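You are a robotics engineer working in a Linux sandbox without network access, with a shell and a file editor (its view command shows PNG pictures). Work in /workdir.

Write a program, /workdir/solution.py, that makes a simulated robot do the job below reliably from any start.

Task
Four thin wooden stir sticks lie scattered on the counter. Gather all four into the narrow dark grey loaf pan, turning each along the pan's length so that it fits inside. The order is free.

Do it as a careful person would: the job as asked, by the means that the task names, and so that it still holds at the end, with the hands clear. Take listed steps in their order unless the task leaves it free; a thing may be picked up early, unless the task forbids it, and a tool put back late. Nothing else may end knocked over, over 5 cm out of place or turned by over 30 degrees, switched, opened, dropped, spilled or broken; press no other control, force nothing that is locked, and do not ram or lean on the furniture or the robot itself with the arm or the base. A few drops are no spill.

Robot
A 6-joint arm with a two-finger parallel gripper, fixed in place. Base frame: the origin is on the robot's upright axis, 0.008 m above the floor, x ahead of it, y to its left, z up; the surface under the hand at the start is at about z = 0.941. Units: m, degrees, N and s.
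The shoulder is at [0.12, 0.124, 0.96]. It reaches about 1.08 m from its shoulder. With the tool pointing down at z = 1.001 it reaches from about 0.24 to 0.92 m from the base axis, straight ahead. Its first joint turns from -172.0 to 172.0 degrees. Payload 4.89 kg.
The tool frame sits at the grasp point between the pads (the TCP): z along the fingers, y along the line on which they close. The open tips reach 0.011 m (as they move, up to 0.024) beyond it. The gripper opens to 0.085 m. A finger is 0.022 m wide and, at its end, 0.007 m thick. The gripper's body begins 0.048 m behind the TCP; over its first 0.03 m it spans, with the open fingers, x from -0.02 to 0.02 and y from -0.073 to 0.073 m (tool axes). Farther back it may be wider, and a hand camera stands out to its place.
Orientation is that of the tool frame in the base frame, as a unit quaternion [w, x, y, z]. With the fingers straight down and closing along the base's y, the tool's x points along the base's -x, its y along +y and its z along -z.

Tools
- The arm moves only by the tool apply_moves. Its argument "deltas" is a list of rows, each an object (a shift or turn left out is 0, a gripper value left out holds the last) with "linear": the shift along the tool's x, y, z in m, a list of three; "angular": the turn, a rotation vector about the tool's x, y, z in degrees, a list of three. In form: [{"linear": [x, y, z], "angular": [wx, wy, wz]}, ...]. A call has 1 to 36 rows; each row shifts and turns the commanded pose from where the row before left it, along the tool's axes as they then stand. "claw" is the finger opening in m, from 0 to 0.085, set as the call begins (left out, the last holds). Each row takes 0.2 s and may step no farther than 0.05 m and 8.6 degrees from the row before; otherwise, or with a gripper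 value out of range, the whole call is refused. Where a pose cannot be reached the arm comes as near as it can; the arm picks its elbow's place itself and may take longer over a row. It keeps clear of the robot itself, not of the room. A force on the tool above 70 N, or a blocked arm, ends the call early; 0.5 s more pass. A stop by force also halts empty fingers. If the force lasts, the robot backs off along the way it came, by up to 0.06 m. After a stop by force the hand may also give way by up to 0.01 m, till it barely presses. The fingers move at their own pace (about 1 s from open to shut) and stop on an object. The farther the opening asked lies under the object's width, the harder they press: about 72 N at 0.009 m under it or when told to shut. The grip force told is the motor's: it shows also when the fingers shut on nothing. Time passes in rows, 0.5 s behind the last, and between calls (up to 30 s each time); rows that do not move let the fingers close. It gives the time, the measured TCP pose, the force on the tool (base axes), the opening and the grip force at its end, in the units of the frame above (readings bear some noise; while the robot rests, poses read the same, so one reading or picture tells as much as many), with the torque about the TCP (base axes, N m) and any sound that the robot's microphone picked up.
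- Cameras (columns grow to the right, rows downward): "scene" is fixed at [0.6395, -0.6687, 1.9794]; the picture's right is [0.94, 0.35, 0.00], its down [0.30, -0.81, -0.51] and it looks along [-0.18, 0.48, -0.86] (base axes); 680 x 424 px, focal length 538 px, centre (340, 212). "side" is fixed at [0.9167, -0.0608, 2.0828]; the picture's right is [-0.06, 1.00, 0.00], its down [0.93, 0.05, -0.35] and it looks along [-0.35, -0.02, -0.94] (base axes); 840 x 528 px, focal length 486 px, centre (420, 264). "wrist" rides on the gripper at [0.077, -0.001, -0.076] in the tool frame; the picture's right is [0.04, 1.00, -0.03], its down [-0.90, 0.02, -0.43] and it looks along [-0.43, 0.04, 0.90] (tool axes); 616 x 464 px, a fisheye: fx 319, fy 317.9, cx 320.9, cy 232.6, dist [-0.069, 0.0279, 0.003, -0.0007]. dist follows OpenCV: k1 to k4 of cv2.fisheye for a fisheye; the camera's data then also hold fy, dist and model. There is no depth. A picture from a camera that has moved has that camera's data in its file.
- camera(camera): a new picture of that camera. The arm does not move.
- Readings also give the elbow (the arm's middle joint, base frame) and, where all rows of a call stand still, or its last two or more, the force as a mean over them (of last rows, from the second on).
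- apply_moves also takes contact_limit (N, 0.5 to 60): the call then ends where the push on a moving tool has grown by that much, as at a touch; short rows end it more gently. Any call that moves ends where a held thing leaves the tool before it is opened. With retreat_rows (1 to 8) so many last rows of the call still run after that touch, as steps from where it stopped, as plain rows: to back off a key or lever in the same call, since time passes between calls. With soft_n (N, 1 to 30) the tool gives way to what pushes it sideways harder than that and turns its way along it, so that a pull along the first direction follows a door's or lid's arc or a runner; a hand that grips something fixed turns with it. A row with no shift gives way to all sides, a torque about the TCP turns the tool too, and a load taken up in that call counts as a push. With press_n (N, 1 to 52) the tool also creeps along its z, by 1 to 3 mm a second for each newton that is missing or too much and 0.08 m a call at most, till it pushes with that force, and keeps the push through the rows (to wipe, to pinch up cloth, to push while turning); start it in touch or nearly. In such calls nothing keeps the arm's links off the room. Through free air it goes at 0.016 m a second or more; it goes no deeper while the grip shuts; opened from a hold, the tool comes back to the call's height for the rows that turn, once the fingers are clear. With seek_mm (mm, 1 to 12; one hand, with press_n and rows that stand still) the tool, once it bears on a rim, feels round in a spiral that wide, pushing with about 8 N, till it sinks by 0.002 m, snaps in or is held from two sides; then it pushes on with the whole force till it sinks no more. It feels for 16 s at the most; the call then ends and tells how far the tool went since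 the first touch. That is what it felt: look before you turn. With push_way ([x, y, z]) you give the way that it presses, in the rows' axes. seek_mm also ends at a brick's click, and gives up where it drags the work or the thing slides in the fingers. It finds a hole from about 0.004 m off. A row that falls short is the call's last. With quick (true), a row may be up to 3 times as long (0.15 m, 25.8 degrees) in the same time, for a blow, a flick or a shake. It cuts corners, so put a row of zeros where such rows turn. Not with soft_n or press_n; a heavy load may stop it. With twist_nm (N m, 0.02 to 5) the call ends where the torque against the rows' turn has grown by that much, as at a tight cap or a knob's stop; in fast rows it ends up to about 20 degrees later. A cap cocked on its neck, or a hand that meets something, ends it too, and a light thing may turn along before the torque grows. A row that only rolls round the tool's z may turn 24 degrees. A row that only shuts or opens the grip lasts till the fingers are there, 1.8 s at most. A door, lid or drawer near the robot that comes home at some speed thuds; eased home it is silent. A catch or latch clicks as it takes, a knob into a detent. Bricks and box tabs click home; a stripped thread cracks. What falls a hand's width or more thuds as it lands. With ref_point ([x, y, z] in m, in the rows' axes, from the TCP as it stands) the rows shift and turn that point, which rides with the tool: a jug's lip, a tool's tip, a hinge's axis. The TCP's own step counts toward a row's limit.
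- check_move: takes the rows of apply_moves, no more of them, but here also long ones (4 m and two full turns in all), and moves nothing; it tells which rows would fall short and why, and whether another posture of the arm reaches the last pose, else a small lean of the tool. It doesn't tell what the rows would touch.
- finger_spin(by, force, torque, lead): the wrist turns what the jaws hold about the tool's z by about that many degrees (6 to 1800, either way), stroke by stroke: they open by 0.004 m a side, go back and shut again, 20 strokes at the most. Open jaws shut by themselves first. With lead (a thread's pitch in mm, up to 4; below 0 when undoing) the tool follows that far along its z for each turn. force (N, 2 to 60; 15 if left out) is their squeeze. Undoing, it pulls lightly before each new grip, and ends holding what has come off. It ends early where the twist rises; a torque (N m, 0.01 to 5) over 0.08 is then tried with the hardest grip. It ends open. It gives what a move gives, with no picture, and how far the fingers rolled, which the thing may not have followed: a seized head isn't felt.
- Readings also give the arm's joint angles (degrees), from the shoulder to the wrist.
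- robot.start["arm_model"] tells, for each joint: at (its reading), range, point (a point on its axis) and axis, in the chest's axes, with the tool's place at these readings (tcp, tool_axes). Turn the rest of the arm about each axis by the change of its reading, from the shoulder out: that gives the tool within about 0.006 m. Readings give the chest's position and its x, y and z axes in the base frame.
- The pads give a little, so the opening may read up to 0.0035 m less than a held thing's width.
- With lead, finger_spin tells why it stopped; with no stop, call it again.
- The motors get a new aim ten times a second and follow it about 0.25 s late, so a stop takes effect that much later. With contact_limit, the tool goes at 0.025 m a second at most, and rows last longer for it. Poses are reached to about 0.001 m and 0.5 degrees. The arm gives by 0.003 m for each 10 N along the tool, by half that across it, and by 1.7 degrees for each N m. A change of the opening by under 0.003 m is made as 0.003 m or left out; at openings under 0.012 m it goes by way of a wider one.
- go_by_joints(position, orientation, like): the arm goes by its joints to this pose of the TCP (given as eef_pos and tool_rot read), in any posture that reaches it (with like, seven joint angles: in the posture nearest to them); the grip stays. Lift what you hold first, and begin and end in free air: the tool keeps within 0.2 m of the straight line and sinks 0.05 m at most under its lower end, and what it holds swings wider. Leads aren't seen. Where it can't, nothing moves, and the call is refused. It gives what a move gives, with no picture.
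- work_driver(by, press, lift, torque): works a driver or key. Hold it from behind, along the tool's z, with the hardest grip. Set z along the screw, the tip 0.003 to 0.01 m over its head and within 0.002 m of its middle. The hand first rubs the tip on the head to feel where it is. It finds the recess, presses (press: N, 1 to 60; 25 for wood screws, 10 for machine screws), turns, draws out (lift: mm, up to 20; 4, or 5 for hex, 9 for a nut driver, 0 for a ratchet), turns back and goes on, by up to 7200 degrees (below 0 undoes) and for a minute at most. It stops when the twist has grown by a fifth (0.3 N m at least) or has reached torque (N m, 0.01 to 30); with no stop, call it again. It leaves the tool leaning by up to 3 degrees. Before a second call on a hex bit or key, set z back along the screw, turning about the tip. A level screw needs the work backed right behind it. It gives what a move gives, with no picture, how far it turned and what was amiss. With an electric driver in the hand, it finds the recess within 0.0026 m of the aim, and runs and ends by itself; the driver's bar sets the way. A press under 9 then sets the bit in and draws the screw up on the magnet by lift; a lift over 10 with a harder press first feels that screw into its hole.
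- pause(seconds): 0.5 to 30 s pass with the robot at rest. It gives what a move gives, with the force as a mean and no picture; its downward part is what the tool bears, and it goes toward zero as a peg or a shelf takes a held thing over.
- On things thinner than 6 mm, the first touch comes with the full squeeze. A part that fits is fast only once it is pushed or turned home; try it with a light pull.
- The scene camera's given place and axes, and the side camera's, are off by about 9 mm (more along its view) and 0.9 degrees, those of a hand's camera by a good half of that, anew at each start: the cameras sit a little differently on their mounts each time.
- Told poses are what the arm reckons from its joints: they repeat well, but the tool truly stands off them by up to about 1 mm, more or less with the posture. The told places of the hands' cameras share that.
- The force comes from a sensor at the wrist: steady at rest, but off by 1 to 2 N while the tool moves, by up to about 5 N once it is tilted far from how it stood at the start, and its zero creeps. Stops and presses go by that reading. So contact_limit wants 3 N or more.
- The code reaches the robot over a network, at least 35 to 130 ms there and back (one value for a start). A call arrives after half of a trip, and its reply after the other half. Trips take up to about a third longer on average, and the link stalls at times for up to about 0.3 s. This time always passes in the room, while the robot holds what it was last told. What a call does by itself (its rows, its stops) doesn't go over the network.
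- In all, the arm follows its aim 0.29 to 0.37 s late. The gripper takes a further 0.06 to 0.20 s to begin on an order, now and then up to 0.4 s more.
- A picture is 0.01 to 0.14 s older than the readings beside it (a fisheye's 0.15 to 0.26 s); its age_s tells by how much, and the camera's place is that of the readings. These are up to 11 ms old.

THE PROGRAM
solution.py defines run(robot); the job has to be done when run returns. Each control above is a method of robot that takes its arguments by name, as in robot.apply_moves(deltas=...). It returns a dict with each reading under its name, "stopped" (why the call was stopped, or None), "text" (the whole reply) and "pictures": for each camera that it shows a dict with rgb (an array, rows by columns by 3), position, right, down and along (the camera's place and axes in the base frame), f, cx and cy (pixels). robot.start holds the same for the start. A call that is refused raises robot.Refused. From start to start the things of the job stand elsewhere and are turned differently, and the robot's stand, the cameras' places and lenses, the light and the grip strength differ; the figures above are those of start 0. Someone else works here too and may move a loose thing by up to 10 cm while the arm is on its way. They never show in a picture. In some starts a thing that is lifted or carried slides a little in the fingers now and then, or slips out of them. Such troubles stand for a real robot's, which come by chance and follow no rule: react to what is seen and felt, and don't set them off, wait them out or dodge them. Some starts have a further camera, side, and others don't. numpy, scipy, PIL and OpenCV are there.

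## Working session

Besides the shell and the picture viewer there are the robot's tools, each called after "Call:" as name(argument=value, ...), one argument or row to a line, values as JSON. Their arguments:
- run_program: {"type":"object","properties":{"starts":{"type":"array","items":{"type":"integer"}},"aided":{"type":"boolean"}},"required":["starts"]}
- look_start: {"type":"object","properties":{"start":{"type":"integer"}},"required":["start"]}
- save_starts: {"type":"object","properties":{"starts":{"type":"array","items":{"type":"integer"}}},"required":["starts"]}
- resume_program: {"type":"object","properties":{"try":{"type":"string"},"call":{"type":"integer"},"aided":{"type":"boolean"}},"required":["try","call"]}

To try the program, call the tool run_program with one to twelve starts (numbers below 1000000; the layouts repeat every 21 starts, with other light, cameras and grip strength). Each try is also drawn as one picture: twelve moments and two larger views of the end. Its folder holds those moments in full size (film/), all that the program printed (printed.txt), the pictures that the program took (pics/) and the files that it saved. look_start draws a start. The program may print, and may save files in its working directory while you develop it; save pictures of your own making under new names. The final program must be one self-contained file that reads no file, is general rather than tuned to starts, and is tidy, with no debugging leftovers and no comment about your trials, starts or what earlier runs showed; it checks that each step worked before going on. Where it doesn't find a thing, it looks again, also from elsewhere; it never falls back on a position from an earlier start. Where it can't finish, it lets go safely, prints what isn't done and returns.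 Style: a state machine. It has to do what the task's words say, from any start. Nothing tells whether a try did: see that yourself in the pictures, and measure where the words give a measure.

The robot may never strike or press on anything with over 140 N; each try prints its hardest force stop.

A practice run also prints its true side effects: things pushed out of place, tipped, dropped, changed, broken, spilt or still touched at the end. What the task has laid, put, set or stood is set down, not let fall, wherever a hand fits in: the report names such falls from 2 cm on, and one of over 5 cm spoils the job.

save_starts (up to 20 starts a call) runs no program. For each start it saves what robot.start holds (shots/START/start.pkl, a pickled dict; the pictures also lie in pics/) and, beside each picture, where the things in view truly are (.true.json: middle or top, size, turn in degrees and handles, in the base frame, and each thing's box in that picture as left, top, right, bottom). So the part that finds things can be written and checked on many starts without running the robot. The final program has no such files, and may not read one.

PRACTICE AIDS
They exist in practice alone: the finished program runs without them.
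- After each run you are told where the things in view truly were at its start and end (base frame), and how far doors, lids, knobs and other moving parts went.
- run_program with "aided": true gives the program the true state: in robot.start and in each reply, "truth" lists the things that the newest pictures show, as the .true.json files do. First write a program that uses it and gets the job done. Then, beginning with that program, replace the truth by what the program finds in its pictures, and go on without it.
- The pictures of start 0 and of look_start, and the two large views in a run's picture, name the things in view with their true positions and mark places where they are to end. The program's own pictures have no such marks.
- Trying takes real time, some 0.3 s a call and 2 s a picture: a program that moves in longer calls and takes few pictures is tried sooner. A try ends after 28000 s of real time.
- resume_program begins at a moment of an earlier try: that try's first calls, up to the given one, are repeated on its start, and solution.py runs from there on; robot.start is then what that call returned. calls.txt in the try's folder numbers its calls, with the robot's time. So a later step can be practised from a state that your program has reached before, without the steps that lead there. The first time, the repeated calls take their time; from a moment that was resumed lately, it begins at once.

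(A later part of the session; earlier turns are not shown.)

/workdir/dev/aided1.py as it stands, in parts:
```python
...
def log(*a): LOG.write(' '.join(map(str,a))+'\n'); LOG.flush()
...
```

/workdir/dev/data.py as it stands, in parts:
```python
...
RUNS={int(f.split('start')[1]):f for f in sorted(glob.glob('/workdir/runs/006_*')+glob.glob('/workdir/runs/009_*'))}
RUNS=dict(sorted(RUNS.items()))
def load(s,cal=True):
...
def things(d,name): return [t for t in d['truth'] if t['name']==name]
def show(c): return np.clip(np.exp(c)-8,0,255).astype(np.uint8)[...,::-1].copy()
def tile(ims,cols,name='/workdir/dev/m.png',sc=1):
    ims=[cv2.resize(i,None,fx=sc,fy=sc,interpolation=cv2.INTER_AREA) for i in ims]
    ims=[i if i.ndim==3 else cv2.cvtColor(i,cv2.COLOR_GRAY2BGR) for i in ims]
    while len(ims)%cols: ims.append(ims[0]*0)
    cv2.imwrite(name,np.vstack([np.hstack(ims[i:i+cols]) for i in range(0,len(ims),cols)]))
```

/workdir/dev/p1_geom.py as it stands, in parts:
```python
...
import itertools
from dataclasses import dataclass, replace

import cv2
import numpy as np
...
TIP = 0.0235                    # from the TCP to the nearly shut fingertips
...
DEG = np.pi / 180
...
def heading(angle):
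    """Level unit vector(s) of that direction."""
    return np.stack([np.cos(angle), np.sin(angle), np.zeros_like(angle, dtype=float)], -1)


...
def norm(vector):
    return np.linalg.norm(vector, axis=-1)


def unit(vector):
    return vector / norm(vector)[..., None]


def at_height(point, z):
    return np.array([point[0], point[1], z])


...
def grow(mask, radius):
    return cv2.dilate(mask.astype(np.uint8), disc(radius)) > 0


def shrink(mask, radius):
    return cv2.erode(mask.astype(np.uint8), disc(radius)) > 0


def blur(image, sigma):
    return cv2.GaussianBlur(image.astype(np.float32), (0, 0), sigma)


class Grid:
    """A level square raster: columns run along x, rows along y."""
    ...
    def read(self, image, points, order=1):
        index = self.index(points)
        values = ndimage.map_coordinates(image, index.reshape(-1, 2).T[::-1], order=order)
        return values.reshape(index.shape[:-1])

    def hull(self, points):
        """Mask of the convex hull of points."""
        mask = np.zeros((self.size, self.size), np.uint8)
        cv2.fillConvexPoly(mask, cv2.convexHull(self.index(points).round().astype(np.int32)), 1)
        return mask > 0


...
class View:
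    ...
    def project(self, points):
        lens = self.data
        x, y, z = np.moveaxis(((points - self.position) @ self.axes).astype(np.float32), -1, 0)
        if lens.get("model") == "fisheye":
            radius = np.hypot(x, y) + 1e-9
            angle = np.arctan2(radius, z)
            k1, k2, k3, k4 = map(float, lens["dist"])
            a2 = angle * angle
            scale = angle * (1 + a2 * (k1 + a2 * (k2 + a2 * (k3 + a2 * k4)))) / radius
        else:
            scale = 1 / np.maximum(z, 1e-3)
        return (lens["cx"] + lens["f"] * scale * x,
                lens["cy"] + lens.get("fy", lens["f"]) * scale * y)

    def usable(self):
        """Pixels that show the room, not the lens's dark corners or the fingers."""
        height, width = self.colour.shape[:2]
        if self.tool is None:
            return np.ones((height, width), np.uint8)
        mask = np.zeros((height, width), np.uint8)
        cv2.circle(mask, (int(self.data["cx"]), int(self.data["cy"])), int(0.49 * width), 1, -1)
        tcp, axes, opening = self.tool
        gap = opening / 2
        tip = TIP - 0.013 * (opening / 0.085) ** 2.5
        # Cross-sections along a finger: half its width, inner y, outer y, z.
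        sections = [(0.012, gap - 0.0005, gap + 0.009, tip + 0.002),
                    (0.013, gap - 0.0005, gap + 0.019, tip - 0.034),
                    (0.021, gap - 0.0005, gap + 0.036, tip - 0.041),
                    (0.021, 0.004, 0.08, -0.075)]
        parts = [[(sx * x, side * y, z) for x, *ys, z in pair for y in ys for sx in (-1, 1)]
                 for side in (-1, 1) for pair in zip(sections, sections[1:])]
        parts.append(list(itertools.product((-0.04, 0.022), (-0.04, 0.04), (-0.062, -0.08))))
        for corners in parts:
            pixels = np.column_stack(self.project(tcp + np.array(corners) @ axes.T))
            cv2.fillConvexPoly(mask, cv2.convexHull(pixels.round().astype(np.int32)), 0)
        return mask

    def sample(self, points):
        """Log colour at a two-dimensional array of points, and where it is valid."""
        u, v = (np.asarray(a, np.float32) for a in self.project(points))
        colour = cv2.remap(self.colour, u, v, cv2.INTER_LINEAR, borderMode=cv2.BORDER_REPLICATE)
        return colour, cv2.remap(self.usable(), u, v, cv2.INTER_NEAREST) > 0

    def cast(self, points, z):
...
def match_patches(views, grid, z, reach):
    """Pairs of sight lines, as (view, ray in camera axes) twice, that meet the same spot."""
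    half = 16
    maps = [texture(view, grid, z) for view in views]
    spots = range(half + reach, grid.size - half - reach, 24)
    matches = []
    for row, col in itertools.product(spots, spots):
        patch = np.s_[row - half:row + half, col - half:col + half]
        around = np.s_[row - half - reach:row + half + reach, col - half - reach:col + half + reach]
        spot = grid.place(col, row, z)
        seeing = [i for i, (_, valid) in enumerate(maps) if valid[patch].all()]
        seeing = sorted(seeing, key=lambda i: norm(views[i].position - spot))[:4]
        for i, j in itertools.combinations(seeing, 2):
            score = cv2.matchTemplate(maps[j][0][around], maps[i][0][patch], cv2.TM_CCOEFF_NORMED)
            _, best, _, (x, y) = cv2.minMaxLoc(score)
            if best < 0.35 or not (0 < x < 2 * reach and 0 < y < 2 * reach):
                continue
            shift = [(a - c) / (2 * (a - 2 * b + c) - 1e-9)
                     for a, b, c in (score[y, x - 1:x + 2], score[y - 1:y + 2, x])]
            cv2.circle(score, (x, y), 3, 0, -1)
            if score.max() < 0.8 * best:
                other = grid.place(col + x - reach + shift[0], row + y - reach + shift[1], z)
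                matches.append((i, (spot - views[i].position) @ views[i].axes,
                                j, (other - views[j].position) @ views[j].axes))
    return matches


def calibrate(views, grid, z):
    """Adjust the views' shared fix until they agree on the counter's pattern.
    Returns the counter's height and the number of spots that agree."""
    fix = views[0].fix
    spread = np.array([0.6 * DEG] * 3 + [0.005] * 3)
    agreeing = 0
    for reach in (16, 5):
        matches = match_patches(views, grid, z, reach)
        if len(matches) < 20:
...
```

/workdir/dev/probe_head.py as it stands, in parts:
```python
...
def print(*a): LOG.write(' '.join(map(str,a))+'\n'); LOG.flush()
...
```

View /workdir/dev/m.png

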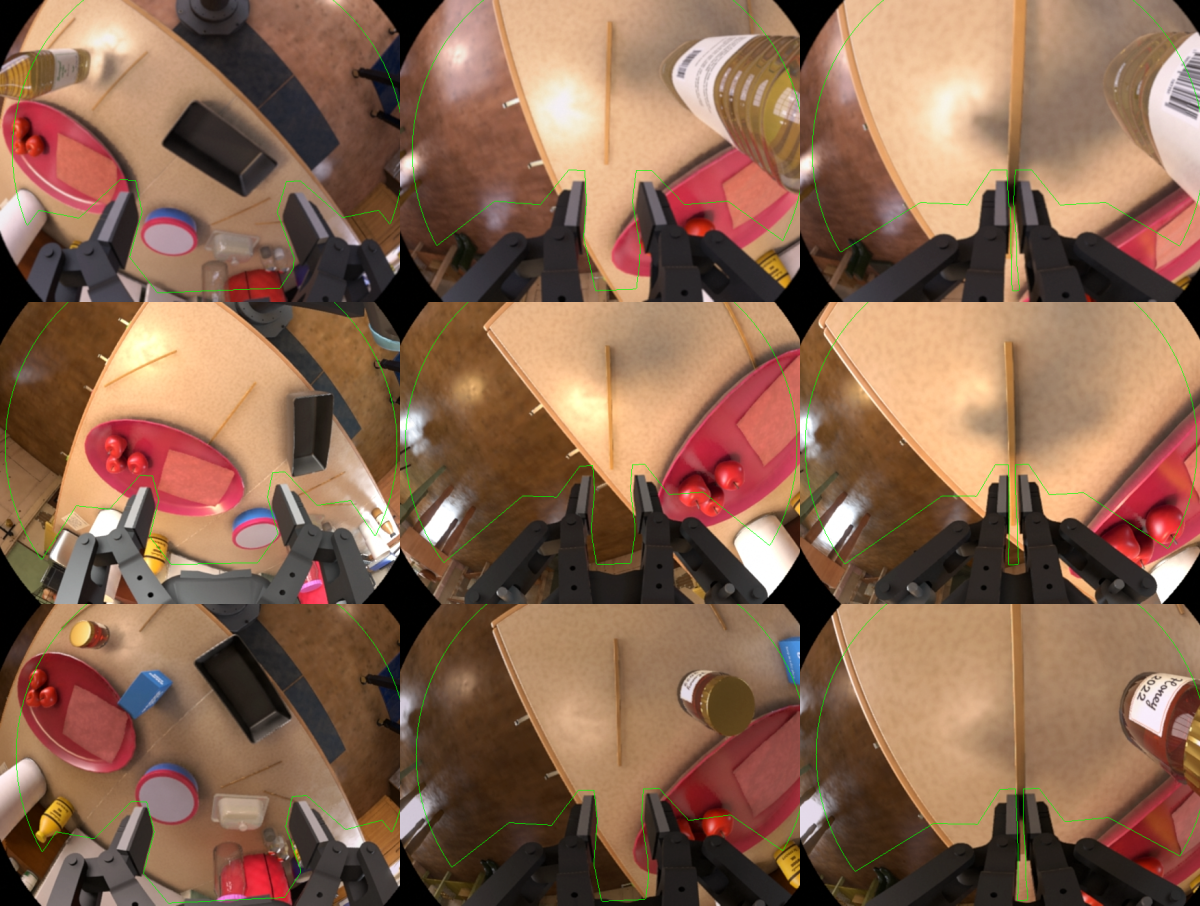

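```bash
cd /workdir/dev; python3 - <<'E'
s=open('p1_geom.py').read()
a=s.index('def calibrate'); 
s=s[:a]+'''def calibrate(views, grid, z, z_doubt):
    """Adjust the views' shared fix until they agree on the counter's pattern.
    Returns the counter's height and the number of spots that agree."""
    fix = views[0].fix
    prior = np.r_[np.zeros(6), z]
    doubt = np.array([0.6 * DEG] * 3 + [0.004] * 3 + [z_doubt])
    unknowns, agreeing = np.r_[fix, z], 0
    for reach in (16, 5):
        matches = match_patches(views, grid, unknowns[6], reach)
        if len(matches) < 20:
            break
        first, first_rays, second, second_rays = map(np.array, zip(*matches))

        def misses(guess):
            fix[:] = guess[:6]
            origins = np.array([view.position for view in views])
            axes = np.array([view.axes for view in views])
            spots = []
            for index, rays in ((first, first_rays), (second, second_rays)):
                rays = np.einsum("nij,nj->ni", axes[index], rays)
                spots.append(origins[index] + rays * (guess[6] - origins[index, 2:]) / rays[:, 2:])
            return (spots[0] - spots[1])[:, :2]

        for tolerance in (0.02, 0.008, 0.003, 0.0015, 0.001, 0.001):
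            weight = 1 / (1 + (norm(misses(unknowns))[:, None] / tolerance) ** 2) / (2 * tolerance)
            unknowns = optimize.least_squares(
                lambda guess: np.r_[(weight * misses(guess)).ravel(), (guess - prior) / doubt],
                unknowns, x_scale=0.005).x
        agreeing = int((norm(misses(unknowns)) < 0.0015).sum())
    return unknowns[6], agreeing


'''
s=s.replace("(0.021, gap - 0.0005, gap + 0.036, tip - 0.041),","(0.02, gap - 0.0005, gap + 0.034, tip - 0.044),").replace("(0.013, gap - 0.0005, gap + 0.019, tip - 0.034),","(0.013, gap - 0.0005, gap + 0.018, tip - 0.034),").replace("(0.012, gap - 0.0005, gap + 0.009, tip + 0.002)","(0.012, gap - 0.0005, gap + 0.009, tip + 0.001)")
open('p1_geom.py','w').write(s)
E
cat > t_cal.py <<'E'
from data import *
for s in RUNS:
    D,_=load(s,False); W=[d for d in D if d['cam']=='wrist']; z0=things(D[0],'loaf pan')[0]['foot_top_z'][0]
    V=[d['view'] for d in W if d['tag'] in('start','up','survey')]; G=Grid((.55,-.1),.7,.002)
    z2,n=calibrate(V,G,z0+(.012 if s%2 else -.012),.03)
    zt=np.mean([d['read']['eef_pos'][2] for d in W if d['tag']=='touch'][:1])-TIP
    z3,n3=calibrate(V,G,zt,.0001)
    np.save(f'cal{s}.npy',np.r_[V[0].fix,z3])
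    C=[];off=[]
    for d in W:
        if d['tag']!='survey': continue
        for t in things(d,'stir stick'):
            c=at_height(t['centre'],z3+.002); a=heading((t['yaw']+90)*DEG); b=heading(t['yaw']*DEG)
            if norm(c-d['view'].position)>.6: continue
            P=c+np.linspace(-.06,.06,60)[:,None,None]*a+np.arange(-12,13)[None,:,None]*.001*b
            col,val=d['view'].sample(P)
            if not val.all(): continue
            pr=np.median(col,0); pr-= (pr[:3].mean(0)+pr[-3:].mean(0))/2; w=np.maximum(pr[:,0]-pr[:,2],0)**2
            C.append(pr[11:14].mean(0)); off.append((w*np.arange(-12,13)).sum()/w.sum())
    C=np.array(C)
    print(s,'cal %.4f n %d %d'%(z2-zt,n,n3),(V[0].fix[3:]*1000).round(1),'off %.1f'%np.median(np.abs(off)),'contrast',np.median(C,0).round(2),'R-G %.3f %.3f  G-B %.3f %.3f'%(*np.percentile(C[:,0]-C[:,1],[15,85]),*np.percentile(C[:,1]-C[:,2],[15,85])))
E
python3 t_cal.py
```

```text
0 cal 0.0034 n 539 538 [-5.3  0.9  3.4] off 0.6 contrast [-0.07 -0.16 -0.33] R-G 0.079 0.108  G-B 0.117 0.180
1 cal -0.0097 n 514 485 [-4.7  7.  -7.6] off 0.4 contrast [-0.1  -0.18 -0.36] R-G 0.069 0.102  G-B 0.135 0.184
2 cal -0.0033 n 789 786 [ 3.3 -0.2 -4.4] off 0.3 contrast [-0.09 -0.17 -0.35] R-G 0.075 0.097  G-B 0.169 0.212
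3 cal 0.0016 n 1004 996 [ 1.1 -4.4 -3.5] off 0.6 contrast [-0.1  -0.21 -0.41] R-G 0.098 0.119  G-B 0.179 0.216
4 cal 0.0021 n 633 640 [ 3.7 -2.6 -0.7] off 0.2 contrast [-0.1  -0.26 -0.44] R-G 0.140 0.165  G-B 0.167 0.191
5 cal 0.0029 n 539 535 [ 0.6  2.7 -2.5] off 0.6 contrast [-0.04 -0.19 -0.38] R-G 0.125 0.158  G-B 0.167 0.226
6 cal -0.0030 n 651 652 [ 5.7  3.6 -1.4] off 0.6 contrast [-0.09 -0.19 -0.34] R-G 0.090 0.105  G-B 0.124 0.159
8 cal -0.0009 n 731 729 [-6.4 -3.2 -3. ] off 0.3 contrast [-0.13 -0.23 -0.36] R-G 0.087 0.114  G-B 0.097 0.131
9 cal -0.0062 n 799 789 [  0.3  -3.6 -11.1] off 0.3 contrast [-0.08 -0.2  -0.43] R-G 0.095 0.118  G-B 0.190 0.256
10 cal -0.0049 n 548 537 [ 2.7  5.7 -3.9] off 0.6 contrast [-0.12 -0.21 -0.33] R-G 0.077 0.088  G-B 0.109 0.133
12 cal -0.0012 n 813 797 [ 1.7 -2.7 -1.8] off 0.4 contrast [-0.1  -0.22 -0.54] R-G 0.090 0.121  G-B 0.266 0.345
13 cal -0.0010 n 486 480 [ 3.3 -3.3 -6.3] off 0.2 contrast [-0.13 -0.25 -0.53] R-G 0.112 0.129  G-B 0.274 0.307
14 cal -0.0045 n 818 790 [-0.6  2.1 -4.2] off 0.6 contrast [-0.12 -0.21 -0.36] R-G 0.079 0.094  G-B 0.136 0.173
16 cal 0.0034 n 553 550 [ 1.5 -2.1  3.4] off 0.6 contrast [-0.05 -0.15 -0.29] R-G 0.099 0.121  G-B 0.111 0.149
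17 cal 0.0013 n 550 557 [ 2.6 -2.3  6.9] off 0.6 contrast [-0.04 -0.15 -0.24] R-G 0.109 0.129  G-B 0.068 0.097
19 cal -0.0032 n 388 384 [ 2.5  1.9 -2. ] off 0.7 contrast [-0.09 -0.18 -0.39] R-G 0.091 0.107  G-B 0.182 0.222
```

```bash
cd /workdir/dev; python3 - <<'E'
s=open('p1_geom.py').read()
s=s.replace("from dataclasses import dataclass, replace\n","from dataclasses import dataclass, replace\nfrom functools import cached_property\n")
s=s.replace("    def usable(self):","    @cached_property\n    def usable(self):")
s=s.replace('''    def sample(self, points):
        """Log colour at a two-dimensional array of points, and where it is valid."""
        u, v = (np.asarray(a, np.float32) for a in self.project(points))
        colour = cv2.remap(self.colour, u, v, cv2.INTER_LINEAR, borderMode=cv2.BORDER_REPLICATE)
        return colour, cv2.remap(self.usable(), u, v, cv2.INTER_NEAREST) > 0
''','''    @cached_property
    def regions(self):
        """Labels of the picture's smooth regions; edges get 0."""
        smooth = blur(self.colour, 1.3)
        slopes = [cv2.Sobel(smooth, cv2.CV_32F, *order, scale=1 / 8) for order in ((1, 0), (0, 1))]
        edges = np.hypot(*slopes).max(-1) > 0.02
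        return ndimage.label(shrink(~edges & (self.usable > 0), 1))[0].astype(np.float32)

    def sample(self, points):
        """Log colour at a two-dimensional array of points, and where it is valid."""
        u, v = self.project(points)
        colour = cv2.remap(self.colour, u, v, cv2.INTER_LINEAR, borderMode=cv2.BORDER_REPLICATE)
        return colour, cv2.remap(self.usable, u, v, cv2.INTER_NEAREST) > 0
''')
s=s.replace('''        return (lens["cx"] + lens["f"] * scale * x,
                lens["cy"] + lens.get("fy", lens["f"]) * scale * y)''','''        return (np.float32(lens["cx"] + lens["f"] * scale * x),
                np.float32(lens["cy"] + lens.get("fy", lens["f"]) * scale * y))''')
s=s.replace("Returns the counter's height and the number of spots that agree.","Returns the counter's height and the spots on which they agree.")
s=s.replace("unknowns, agreeing = np.r_[fix, z], 0","unknowns, agreeing = np.r_[fix, z], np.zeros((0, 3))")
s=s.replace("first, first_rays, second, second_rays = map","places, first, first_rays, second, second_rays = map")
s=s.replace("agreeing = int((norm(misses(unknowns)) < 0.0015).sum())","agreeing = places[norm(misses(unknowns)) < 0.0015]")
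s=s.replace("matches.append((i, (spot","matches.append((spot, i, (spot").replace('"""Pairs of sight lines, as (view, ray in camera axes) twice, that meet the same spot."""','"""Spots whose pattern shows in two views, with both views\' numbers and rays (camera axes)."""')
open('p1_geom.py','w').write(s)
s=open('t_cal.py').read()
s=s[:s.index('    C=[]')]+"    np.save(f'spots{s}.npy',n3)\n"
open('t_cal.py','w').write(s)
E
python3 t_cal.py
cat > p2_counter.py <<'E'
# ---------------------------------------------------------------- the counter

def hue(colour):
    """Red over green and green over blue, which light and shade hardly change."""
    return colour[..., :2] - colour[..., 1:]


class Counter:
    """The counter's height, colour and extent, learnt from spots that are known to lie on it."""

    def __init__(self, z, views, spots):
        self.z = z
        self.grid = Grid(spots.mean(0), 0.8, 0.005)
        samples = [view.sample(spots[None]) for view in views]
        self.colour = np.median(np.concatenate([colour[valid] for colour, valid in samples]), 0)
        self.extent = self.grid.hull(spots)
        for _ in range(2):
            bare, seen = np.sum([self.look(view) for view in views], 0)
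            self.bare = grow(shrink((bare >= 2) & (bare >= 0.5 * seen), 3), 3)
            labels = ndimage.label(grow(self.bare, 4))[0]
            self.bare &= labels == np.bincount(labels[self.bare]).argmax()
            self.extent = self.grid.hull(self.grid.points(z)[self.bare])

    def resembles(self, colour):
        """Whether colours could be the counter's, in light or in shade."""
        red, blue = np.moveaxis(hue(colour) - hue(self.colour), -1, 0)
        light = colour[..., 1] - self.colour[1]
        glare = colour[..., 0] > np.log(240)
        return (light > -1.1) & (abs(blue + 0.06) < 0.25) & (glare | (abs(red - 0.6 * blue) < 0.13))

    def look(self, view):
        """Cells where a view shows the bare counter, and cells that it shows at all."""
        points = self.grid.points(self.z)
        colour, seen = view.sample(points)
        seen &= unit(view.position - points)[..., 2] > 0.3
        labels = cv2.remap(view.regions, *view.project(points), cv2.INTER_NEAREST).astype(int) * seen
        alike = self.resembles(colour)
        area = np.bincount(labels.ravel())
        fitting = np.bincount(labels.ravel(), (alike & self.extent).ravel())
        is_counter = (fitting > 0.5 * area) & (area * self.grid.cell ** 2 > 0.012)
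        return is_counter[labels] & (labels > 0) & alike, seen


E
cat > t_bare.py <<'E'
from data import *
ims=[]
for s in map(int,sys.argv[1:]):
    D,z=load(s); V=[d['view'] for d in D if d['cam']=='wrist' and d['tag'] in('up','survey')]
    t=time.time(); C=Counter(z,V,np.load(f'spots{s}.npy')); print(time.time()-t)
    for v in (V[2],V[5],V[7]):
        b,seen=C.look(v); im=show(v.sample(C.grid.points(z))[0]); im[~seen]=0; im[b]=im[b]*.5+np.array([0,90,0]); ims.append(im)
    ims.append((C.bare*155+C.extent*100).astype(np.uint8))
tile(ims,4)
E
python3 t_bare.py 0 17 14 3
```

```text
0.2735273838043213
0.26668715476989746
0.265106201171875
0.27029967308044434
```

View /workdir/dev/m.png

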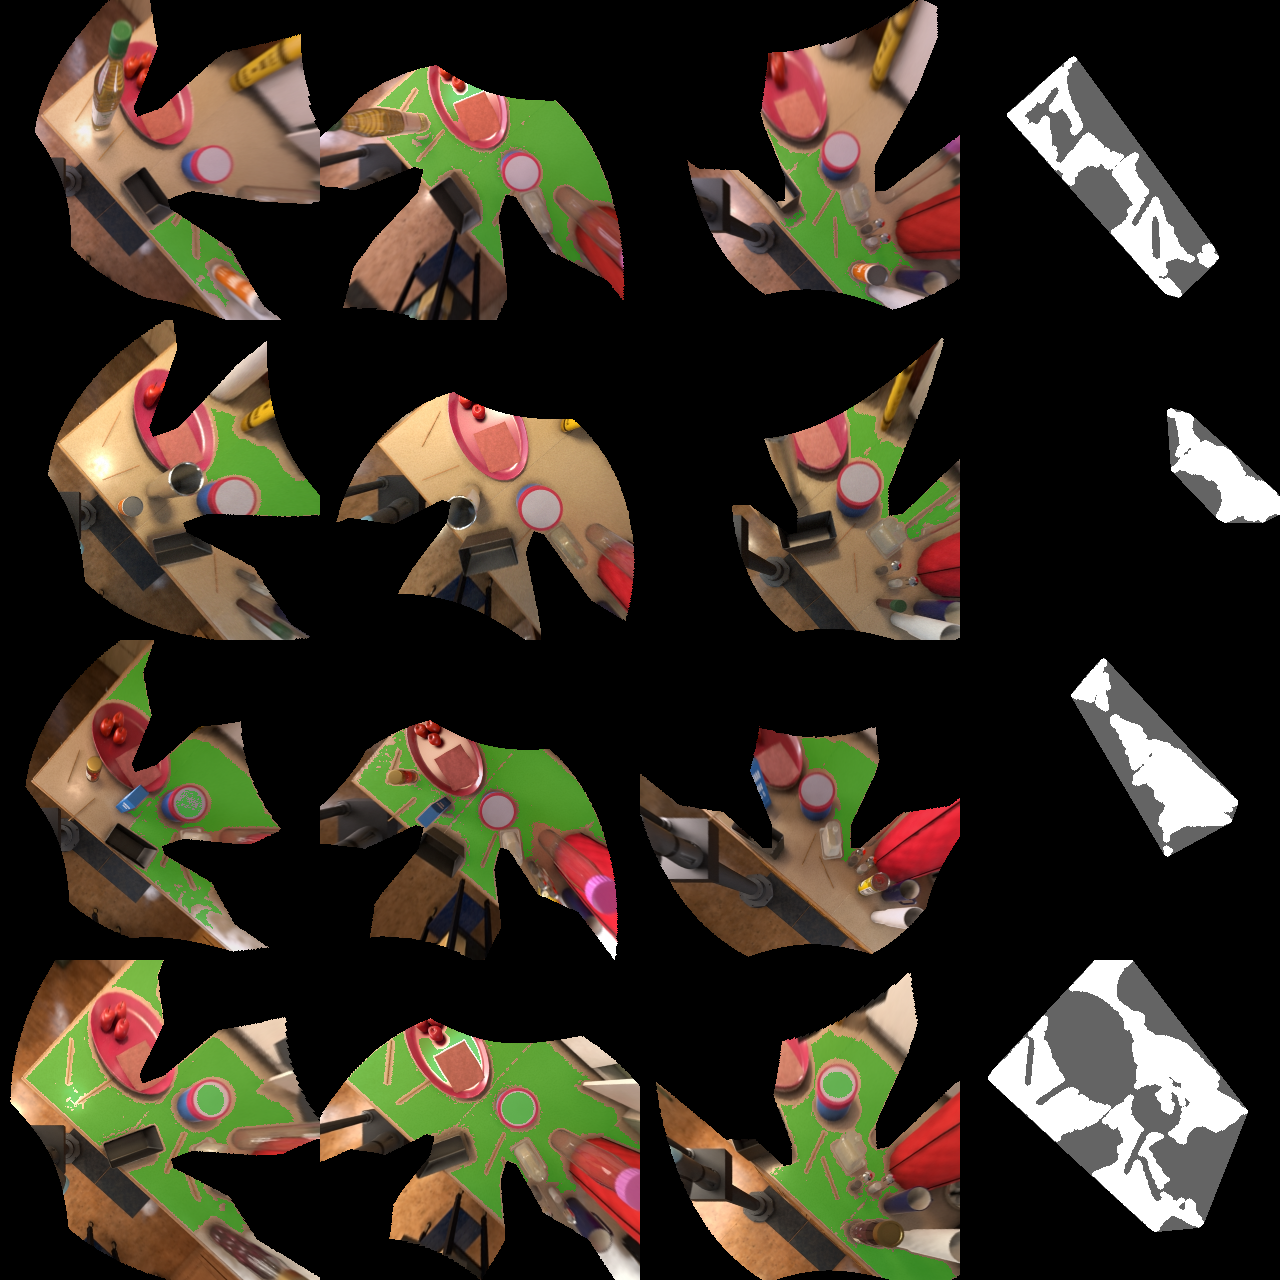

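```bash
cd /workdir/dev; cat > t_ncc.py <<'E'
from data import *
ims=[]
for s in map(int,sys.argv[1:]):
    D,z=load(s); V=[d['view'] for d in D if d['cam']=='wrist' and d['tag'] in('up','survey')]
    G=Grid((.6,-.15),.64,.002)
    def tex(v):
        c,valid=v.sample(G.points(z)); g=c.mean(-1); d=blur(g,1)-blur(g,3); valid=shrink(valid,4)
        w=valid*unit(v.position-G.points(z))[...,2]**3
        return d/np.sqrt(blur(d*d,3)+3e-6),w
    T=[tex(v) for v in V]; S=sum(t*w for t,w in T)
    num=blur(S*S-sum((t*w)**2 for t,w in T),6); den=blur(sum(w for t,w in T)**2-sum(w*w for t,w in T),6)+.01
    ims.append(np.clip(num/den*400,0,255).astype(np.uint8))
    for i in (2,5,7):
        t,w=T[i]; O=S-t*w; O/=np.sqrt(blur(O*O,4)+1e-3)
        ims.append(np.clip(blur(t*O*(w>.02),6)*400,0,255).astype(np.uint8))
tile(ims,4,sc=.5)
E
python3 t_ncc.py 0 17 14 19
```

```text
(no output)
```

View /workdir/dev/m.png

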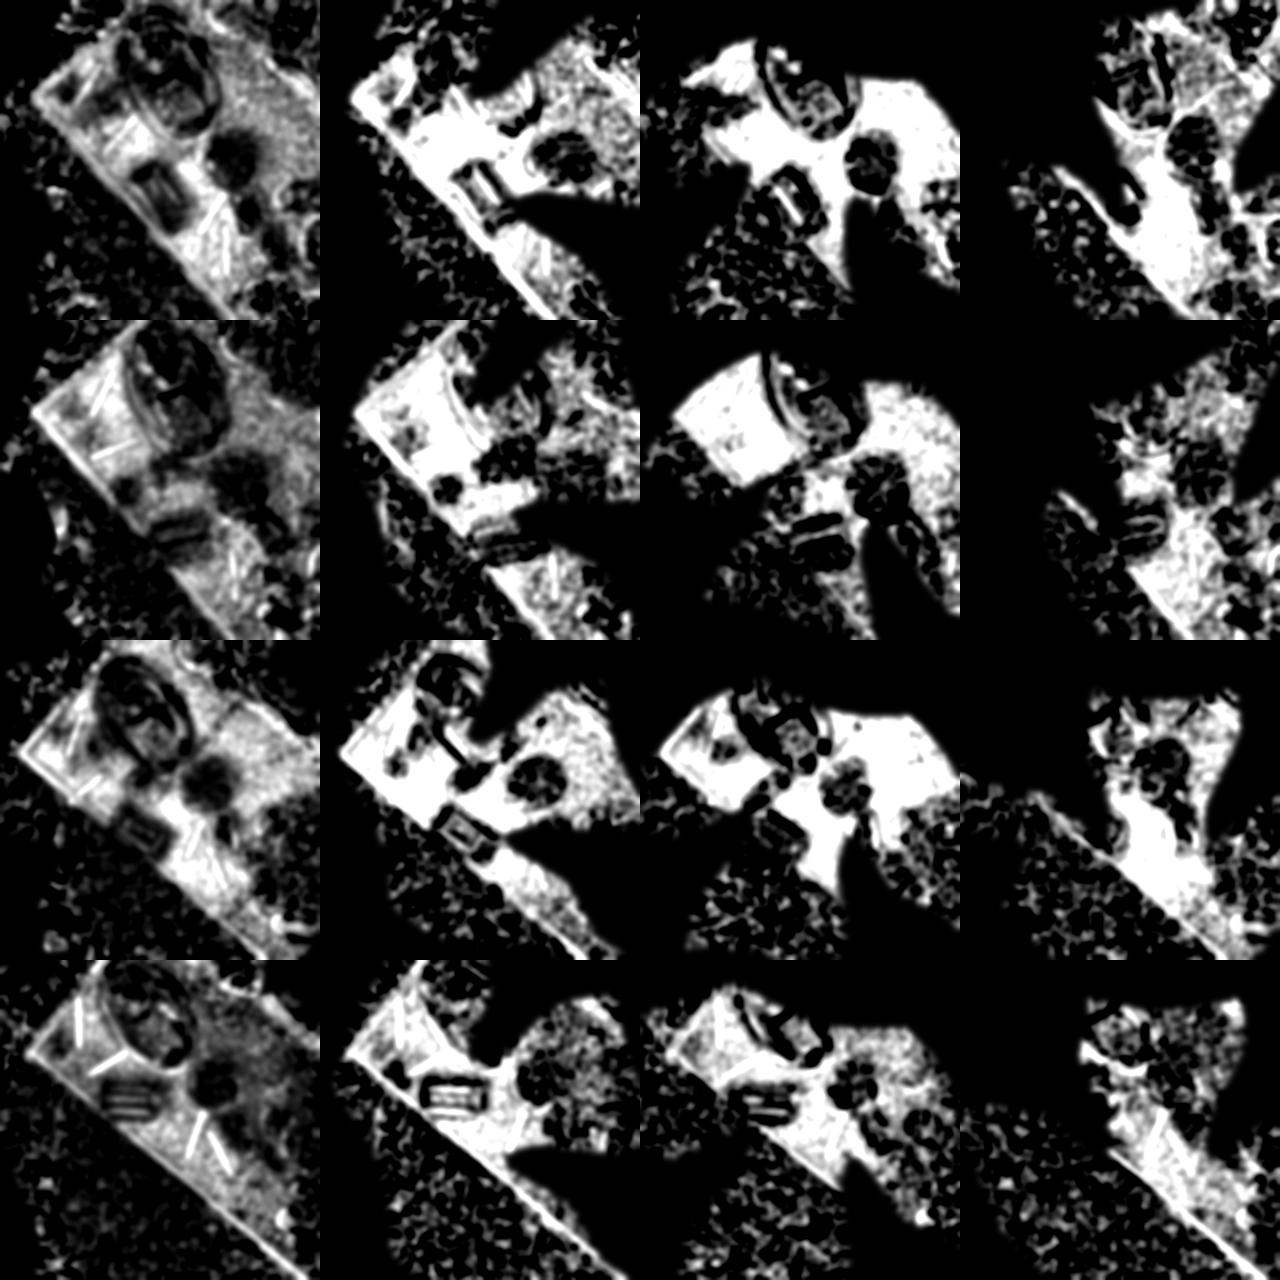

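```bash
cd /workdir; ls; ls dev; cat dev/p1_geom.py
```

```text
dev
pics
runs
shots
solution.py
start0
aided1.py
cal0.npy
cal1.npy
cal10.npy
cal12.npy
cal13.npy
cal14.npy
cal16.npy
cal17.npy
cal19.npy
cal2.npy
cal3.npy
cal4.npy
cal5.npy
cal6.npy
cal8.npy
cal9.npy
cmp.py
data.py
hand.py
inhand.py
m.png
m0.png
m12.png
m18.png
m2.png
m6.png
mont.py
p1_geom.py
p2_counter.py
probe_head.py
slips.py
sol.py
spots0.npy
spots1.npy
spots10.npy
spots12.npy
spots13.npy
spots14.npy
spots16.npy
spots17.npy
spots19.npy
spots2.npy
spots3.npy
spots4.npy
spots5.npy
spots6.npy
spots8.npy
spots9.npy
sumgrip.py
t_bare.py
t_cal.py
t_ncc.py
tile.py
"""Gather the four stir sticks into the loaf pan.

The hand camera surveys the counter and calibrates itself on its texture. From these pictures the
program finds the sticks, the pan and the free space. A state machine then takes one stick after
the other, and checks each step by a picture or by the grip before it goes on.
Lengths are in metres, angles in radians, places in the base frame.
"""
import itertools
from dataclasses import dataclass, replace
from functools import cached_property

import cv2
import numpy as np
from scipy import ndimage, optimize
from scipy.spatial.transform import Rotation

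STICK_COUNT = 4
STICK_LENGTHS = (0.15, 0.24)    # shortest and longest stick that is believed
STICK_SLENDERNESS = 0.031       # width over length
STICK_TOP = 0.002               # height of a lying stick's outline over the counter

PAN_LENGTHS = (0.195, 0.21, 0.225, 0.24)
PAN_WIDTH, PAN_HEIGHT = 0.5, 0.318      # as shares of the length at the rim
PAN_FLOOR, PAN_MOUTH = 0.893, 0.971     # inner length at the floor and at the rim, likewise

TIP = 0.0235                    # from the TCP to the nearly shut fingertips
TRAVEL_HEIGHT = 0.35            # fingertips over the counter, above anything that stands on it
UP = np.array([0.0, 0.0, 1.0])
DEG = np.pi / 180


# ---------------------------------------------------------------- geometry

def wrap(angle, period=2 * np.pi):
    return (angle + period / 2) % period - period / 2


def heading(angle):
    """Level unit vector(s) of that direction."""
    return np.stack([np.cos(angle), np.sin(angle), np.zeros_like(angle, dtype=float)], -1)


def bearing(vector):
    return np.arctan2(vector[..., 1], vector[..., 0])


def norm(vector):
    return np.linalg.norm(vector, axis=-1)


def unit(vector):
    return vector / norm(vector)[..., None]


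def at_height(point, z):
    return np.array([point[0], point[1], z])


def disc(radius):
    size = 2 * int(round(radius)) + 1
    return cv2.getStructuringElement(cv2.MORPH_ELLIPSE, (size, size))


def grow(mask, radius):
    return cv2.dilate(mask.astype(np.uint8), disc(radius)) > 0


def shrink(mask, radius):
    return cv2.erode(mask.astype(np.uint8), disc(radius)) > 0


def blur(image, sigma):
    return cv2.GaussianBlur(image.astype(np.float32), (0, 0), sigma)


class Grid:
    """A level square raster: columns run along x, rows along y."""

    def __init__(self, centre, half, cell):
        self.cell = cell
        self.size = int(round(2 * half / cell))
        self.origin = np.asarray(centre[:2], float) - half

    def points(self, z):
        rows, cols = np.indices((self.size, self.size))
        return self.place(cols, rows, z)

    def place(self, col, row, z):
        x, y = self.origin[0] + col * self.cell, self.origin[1] + row * self.cell
        return np.stack([x, y, np.full(np.shape(x), z)], -1)

    def index(self, points):
        """Column and row of points."""
        return (np.asarray(points)[..., :2] - self.origin) / self.cell

    def read(self, image, points, order=1):
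        index = self.index(points)
        values = ndimage.map_coordinates(image, index.reshape(-1, 2).T[::-1], order=order)
        return values.reshape(index.shape[:-1])

    def hull(self, points):
        """Mask of the convex hull of points."""
        mask = np.zeros((self.size, self.size), np.uint8)
        cv2.fillConvexPoly(mask, cv2.convexHull(self.index(points).round().astype(np.int32)), 1)
        return mask > 0


# ---------------------------------------------------------------- cameras

class View:
    """One picture. `fix` (turn, then shift, in camera axes) corrects the camera's told pose; all
    views of a camera share that array. `tool` is the tool's pose and opening for the hand camera."""

    def __init__(self, picture, fix, tool=None):
        self.data = picture
        self.fix = fix
        self.tool = tool
        self.told_position = np.array(picture["position"], float)
        self.told_axes = np.column_stack([picture[k] for k in ("right", "down", "along")])
        self.colour = np.log(np.asarray(picture["rgb"], np.float32) + 8)

    @property
    def position(self):
        return self.told_position + self.told_axes @ self.fix[3:]

    @property
    def axes(self):
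        return self.told_axes @ Rotation.from_rotvec(self.fix[:3]).as_matrix()

    def project(self, points):
        lens = self.data
        x, y, z = np.moveaxis(((points - self.position) @ self.axes).astype(np.float32), -1, 0)
        if lens.get("model") == "fisheye":
            radius = np.hypot(x, y) + 1e-9
            angle = np.arctan2(radius, z)
            k1, k2, k3, k4 = map(float, lens["dist"])
            a2 = angle * angle
            scale = angle * (1 + a2 * (k1 + a2 * (k2 + a2 * (k3 + a2 * k4)))) / radius
        else:
            scale = 1 / np.maximum(z, 1e-3)
        return (np.float32(lens["cx"] + lens["f"] * scale * x),
                np.float32(lens["cy"] + lens.get("fy", lens["f"]) * scale * y))

    @cached_property
    def usable(self):
        """Pixels that show the room, not the lens's dark corners or the fingers."""
        height, width = self.colour.shape[:2]
        if self.tool is None:
            return np.ones((height, width), np.uint8)
        mask = np.zeros((height, width), np.uint8)
        cv2.circle(mask, (int(self.data["cx"]), int(self.data["cy"])), int(0.49 * width), 1, -1)
        tcp, axes, opening = self.tool
        gap = opening / 2
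        tip = TIP - 0.013 * (opening / 0.085) ** 2.5
        # Cross-sections along a finger: half its width, inner y, outer y, z.
        sections = [(0.012, gap - 0.0005, gap + 0.009, tip + 0.001),
                    (0.013, gap - 0.0005, gap + 0.018, tip - 0.034),
                    (0.02, gap - 0.0005, gap + 0.034, tip - 0.044),
                    (0.021, 0.004, 0.08, -0.075)]
        parts = [[(sx * x, side * y, z) for x, *ys, z in pair for y in ys for sx in (-1, 1)]
                 for side in (-1, 1) for pair in zip(sections, sections[1:])]
        parts.append(list(itertools.product((-0.04, 0.022), (-0.04, 0.04), (-0.062, -0.08))))
        for corners in parts:
            pixels = np.column_stack(self.project(tcp + np.array(corners) @ axes.T))
            cv2.fillConvexPoly(mask, cv2.convexHull(pixels.round().astype(np.int32)), 0)
        return mask

    @cached_property
    def regions(self):
        """Labels of the picture's smooth regions; edges get 0."""
        smooth = blur(self.colour, 1.3)
        slopes = [cv2.Sobel(smooth, cv2.CV_32F, *order, scale=1 / 8) for order in ((1, 0), (0, 1))]
        edges = np.hypot(*slopes).max(-1) > 0.02
        return ndimage.label(shrink(~edges & (self.usable > 0), 1))[0].astype(np.float32)

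    def sample(self, points):
        """Log colour at a two-dimensional array of points, and where it is valid."""
        u, v = self.project(points)
        colour = cv2.remap(self.colour, u, v, cv2.INTER_LINEAR, borderMode=cv2.BORDER_REPLICATE)
        return colour, cv2.remap(self.usable, u, v, cv2.INTER_NEAREST) > 0

    def cast(self, points, z):
        """Where the sight lines through points meet the height z."""
        rays = points - self.position
        return self.position + rays * (z - self.position[2]) / rays[..., 2:]


def texture(view, grid, z):
    """The fine pattern that a view shows on a level, at even contrast."""
    colour, valid = view.sample(grid.points(z))
    grey = colour.mean(-1)
    detail = blur(grey, 0.8) - blur(grey, 3)
    valid = shrink(valid, 4)
    return valid * detail / np.sqrt(blur(detail ** 2, 4) + 1e-5), valid


def counter_level(first, second):
    """Height of the level on which two views agree best, and how well they agree there."""
    grid = Grid(first.position + 0.4 * first.axes[:, 2], 0.35, 0.003)
    levels = min(first.position[2], second.position[2]) - np.arange(0.15, 0.7, 0.005)
    scores = []
    for z in levels:
        (a, valid_a), (b, valid_b) = texture(first, grid, z), texture(second, grid, z)
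        scores.append((a * b).sum() / ((valid_a & valid_b).sum() + 2000))
    return levels[np.argmax(scores)], max(scores)


def match_patches(views, grid, z, reach):
    """Spots whose pattern shows in two views, with both views' numbers and rays (camera axes)."""
    half = 16
    maps = [texture(view, grid, z) for view in views]
    spots = range(half + reach, grid.size - half - reach, 24)
    matches = []
    for row, col in itertools.product(spots, spots):
        patch = np.s_[row - half:row + half, col - half:col + half]
        around = np.s_[row - half - reach:row + half + reach, col - half - reach:col + half + reach]
        spot = grid.place(col, row, z)
        seeing = [i for i, (_, valid) in enumerate(maps) if valid[patch].all()]
        seeing = sorted(seeing, key=lambda i: norm(views[i].position - spot))[:4]
        for i, j in itertools.combinations(seeing, 2):
            score = cv2.matchTemplate(maps[j][0][around], maps[i][0][patch], cv2.TM_CCOEFF_NORMED)
            _, best, _, (x, y) = cv2.minMaxLoc(score)
            if best < 0.35 or not (0 < x < 2 * reach and 0 < y < 2 * reach):
                continue
            shift = [(a - c) / (2 * (a - 2 * b + c) - 1e-9)
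                     for a, b, c in (score[y, x - 1:x + 2], score[y - 1:y + 2, x])]
            cv2.circle(score, (x, y), 3, 0, -1)
            if score.max() < 0.8 * best:
                other = grid.place(col + x - reach + shift[0], row + y - reach + shift[1], z)
                matches.append((spot, i, (spot - views[i].position) @ views[i].axes,
                                j, (other - views[j].position) @ views[j].axes))
    return matches


def calibrate(views, grid, z, z_doubt):
    """Adjust the views' shared fix until they agree on the counter's pattern.
    Returns the counter's height and the spots on which they agree."""
    fix = views[0].fix
    prior = np.r_[np.zeros(6), z]
    doubt = np.array([0.6 * DEG] * 3 + [0.004] * 3 + [z_doubt])
    unknowns, agreeing = np.r_[fix, z], np.zeros((0, 3))
    for reach in (16, 5):
        matches = match_patches(views, grid, unknowns[6], reach)
        if len(matches) < 20:
            break
        places, first, first_rays, second, second_rays = map(np.array, zip(*matches))

        def misses(guess):
            fix[:] = guess[:6]
            origins = np.array([view.position for view in views])
            axes = np.array([view.axes for view in views])
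            spots = []
            for index, rays in ((first, first_rays), (second, second_rays)):
                rays = np.einsum("nij,nj->ni", axes[index], rays)
                spots.append(origins[index] + rays * (guess[6] - origins[index, 2:]) / rays[:, 2:])
            return (spots[0] - spots[1])[:, :2]

        for tolerance in (0.02, 0.008, 0.003, 0.0015, 0.001, 0.001):
            weight = 1 / (1 + (norm(misses(unknowns))[:, None] / tolerance) ** 2) / (2 * tolerance)
            unknowns = optimize.least_squares(
                lambda guess: np.r_[(weight * misses(guess)).ravel(), (guess - prior) / doubt],
                unknowns, x_scale=0.005).x
        agreeing = places[norm(misses(unknowns)) < 0.0015]
    return unknowns[6], agreeing
```

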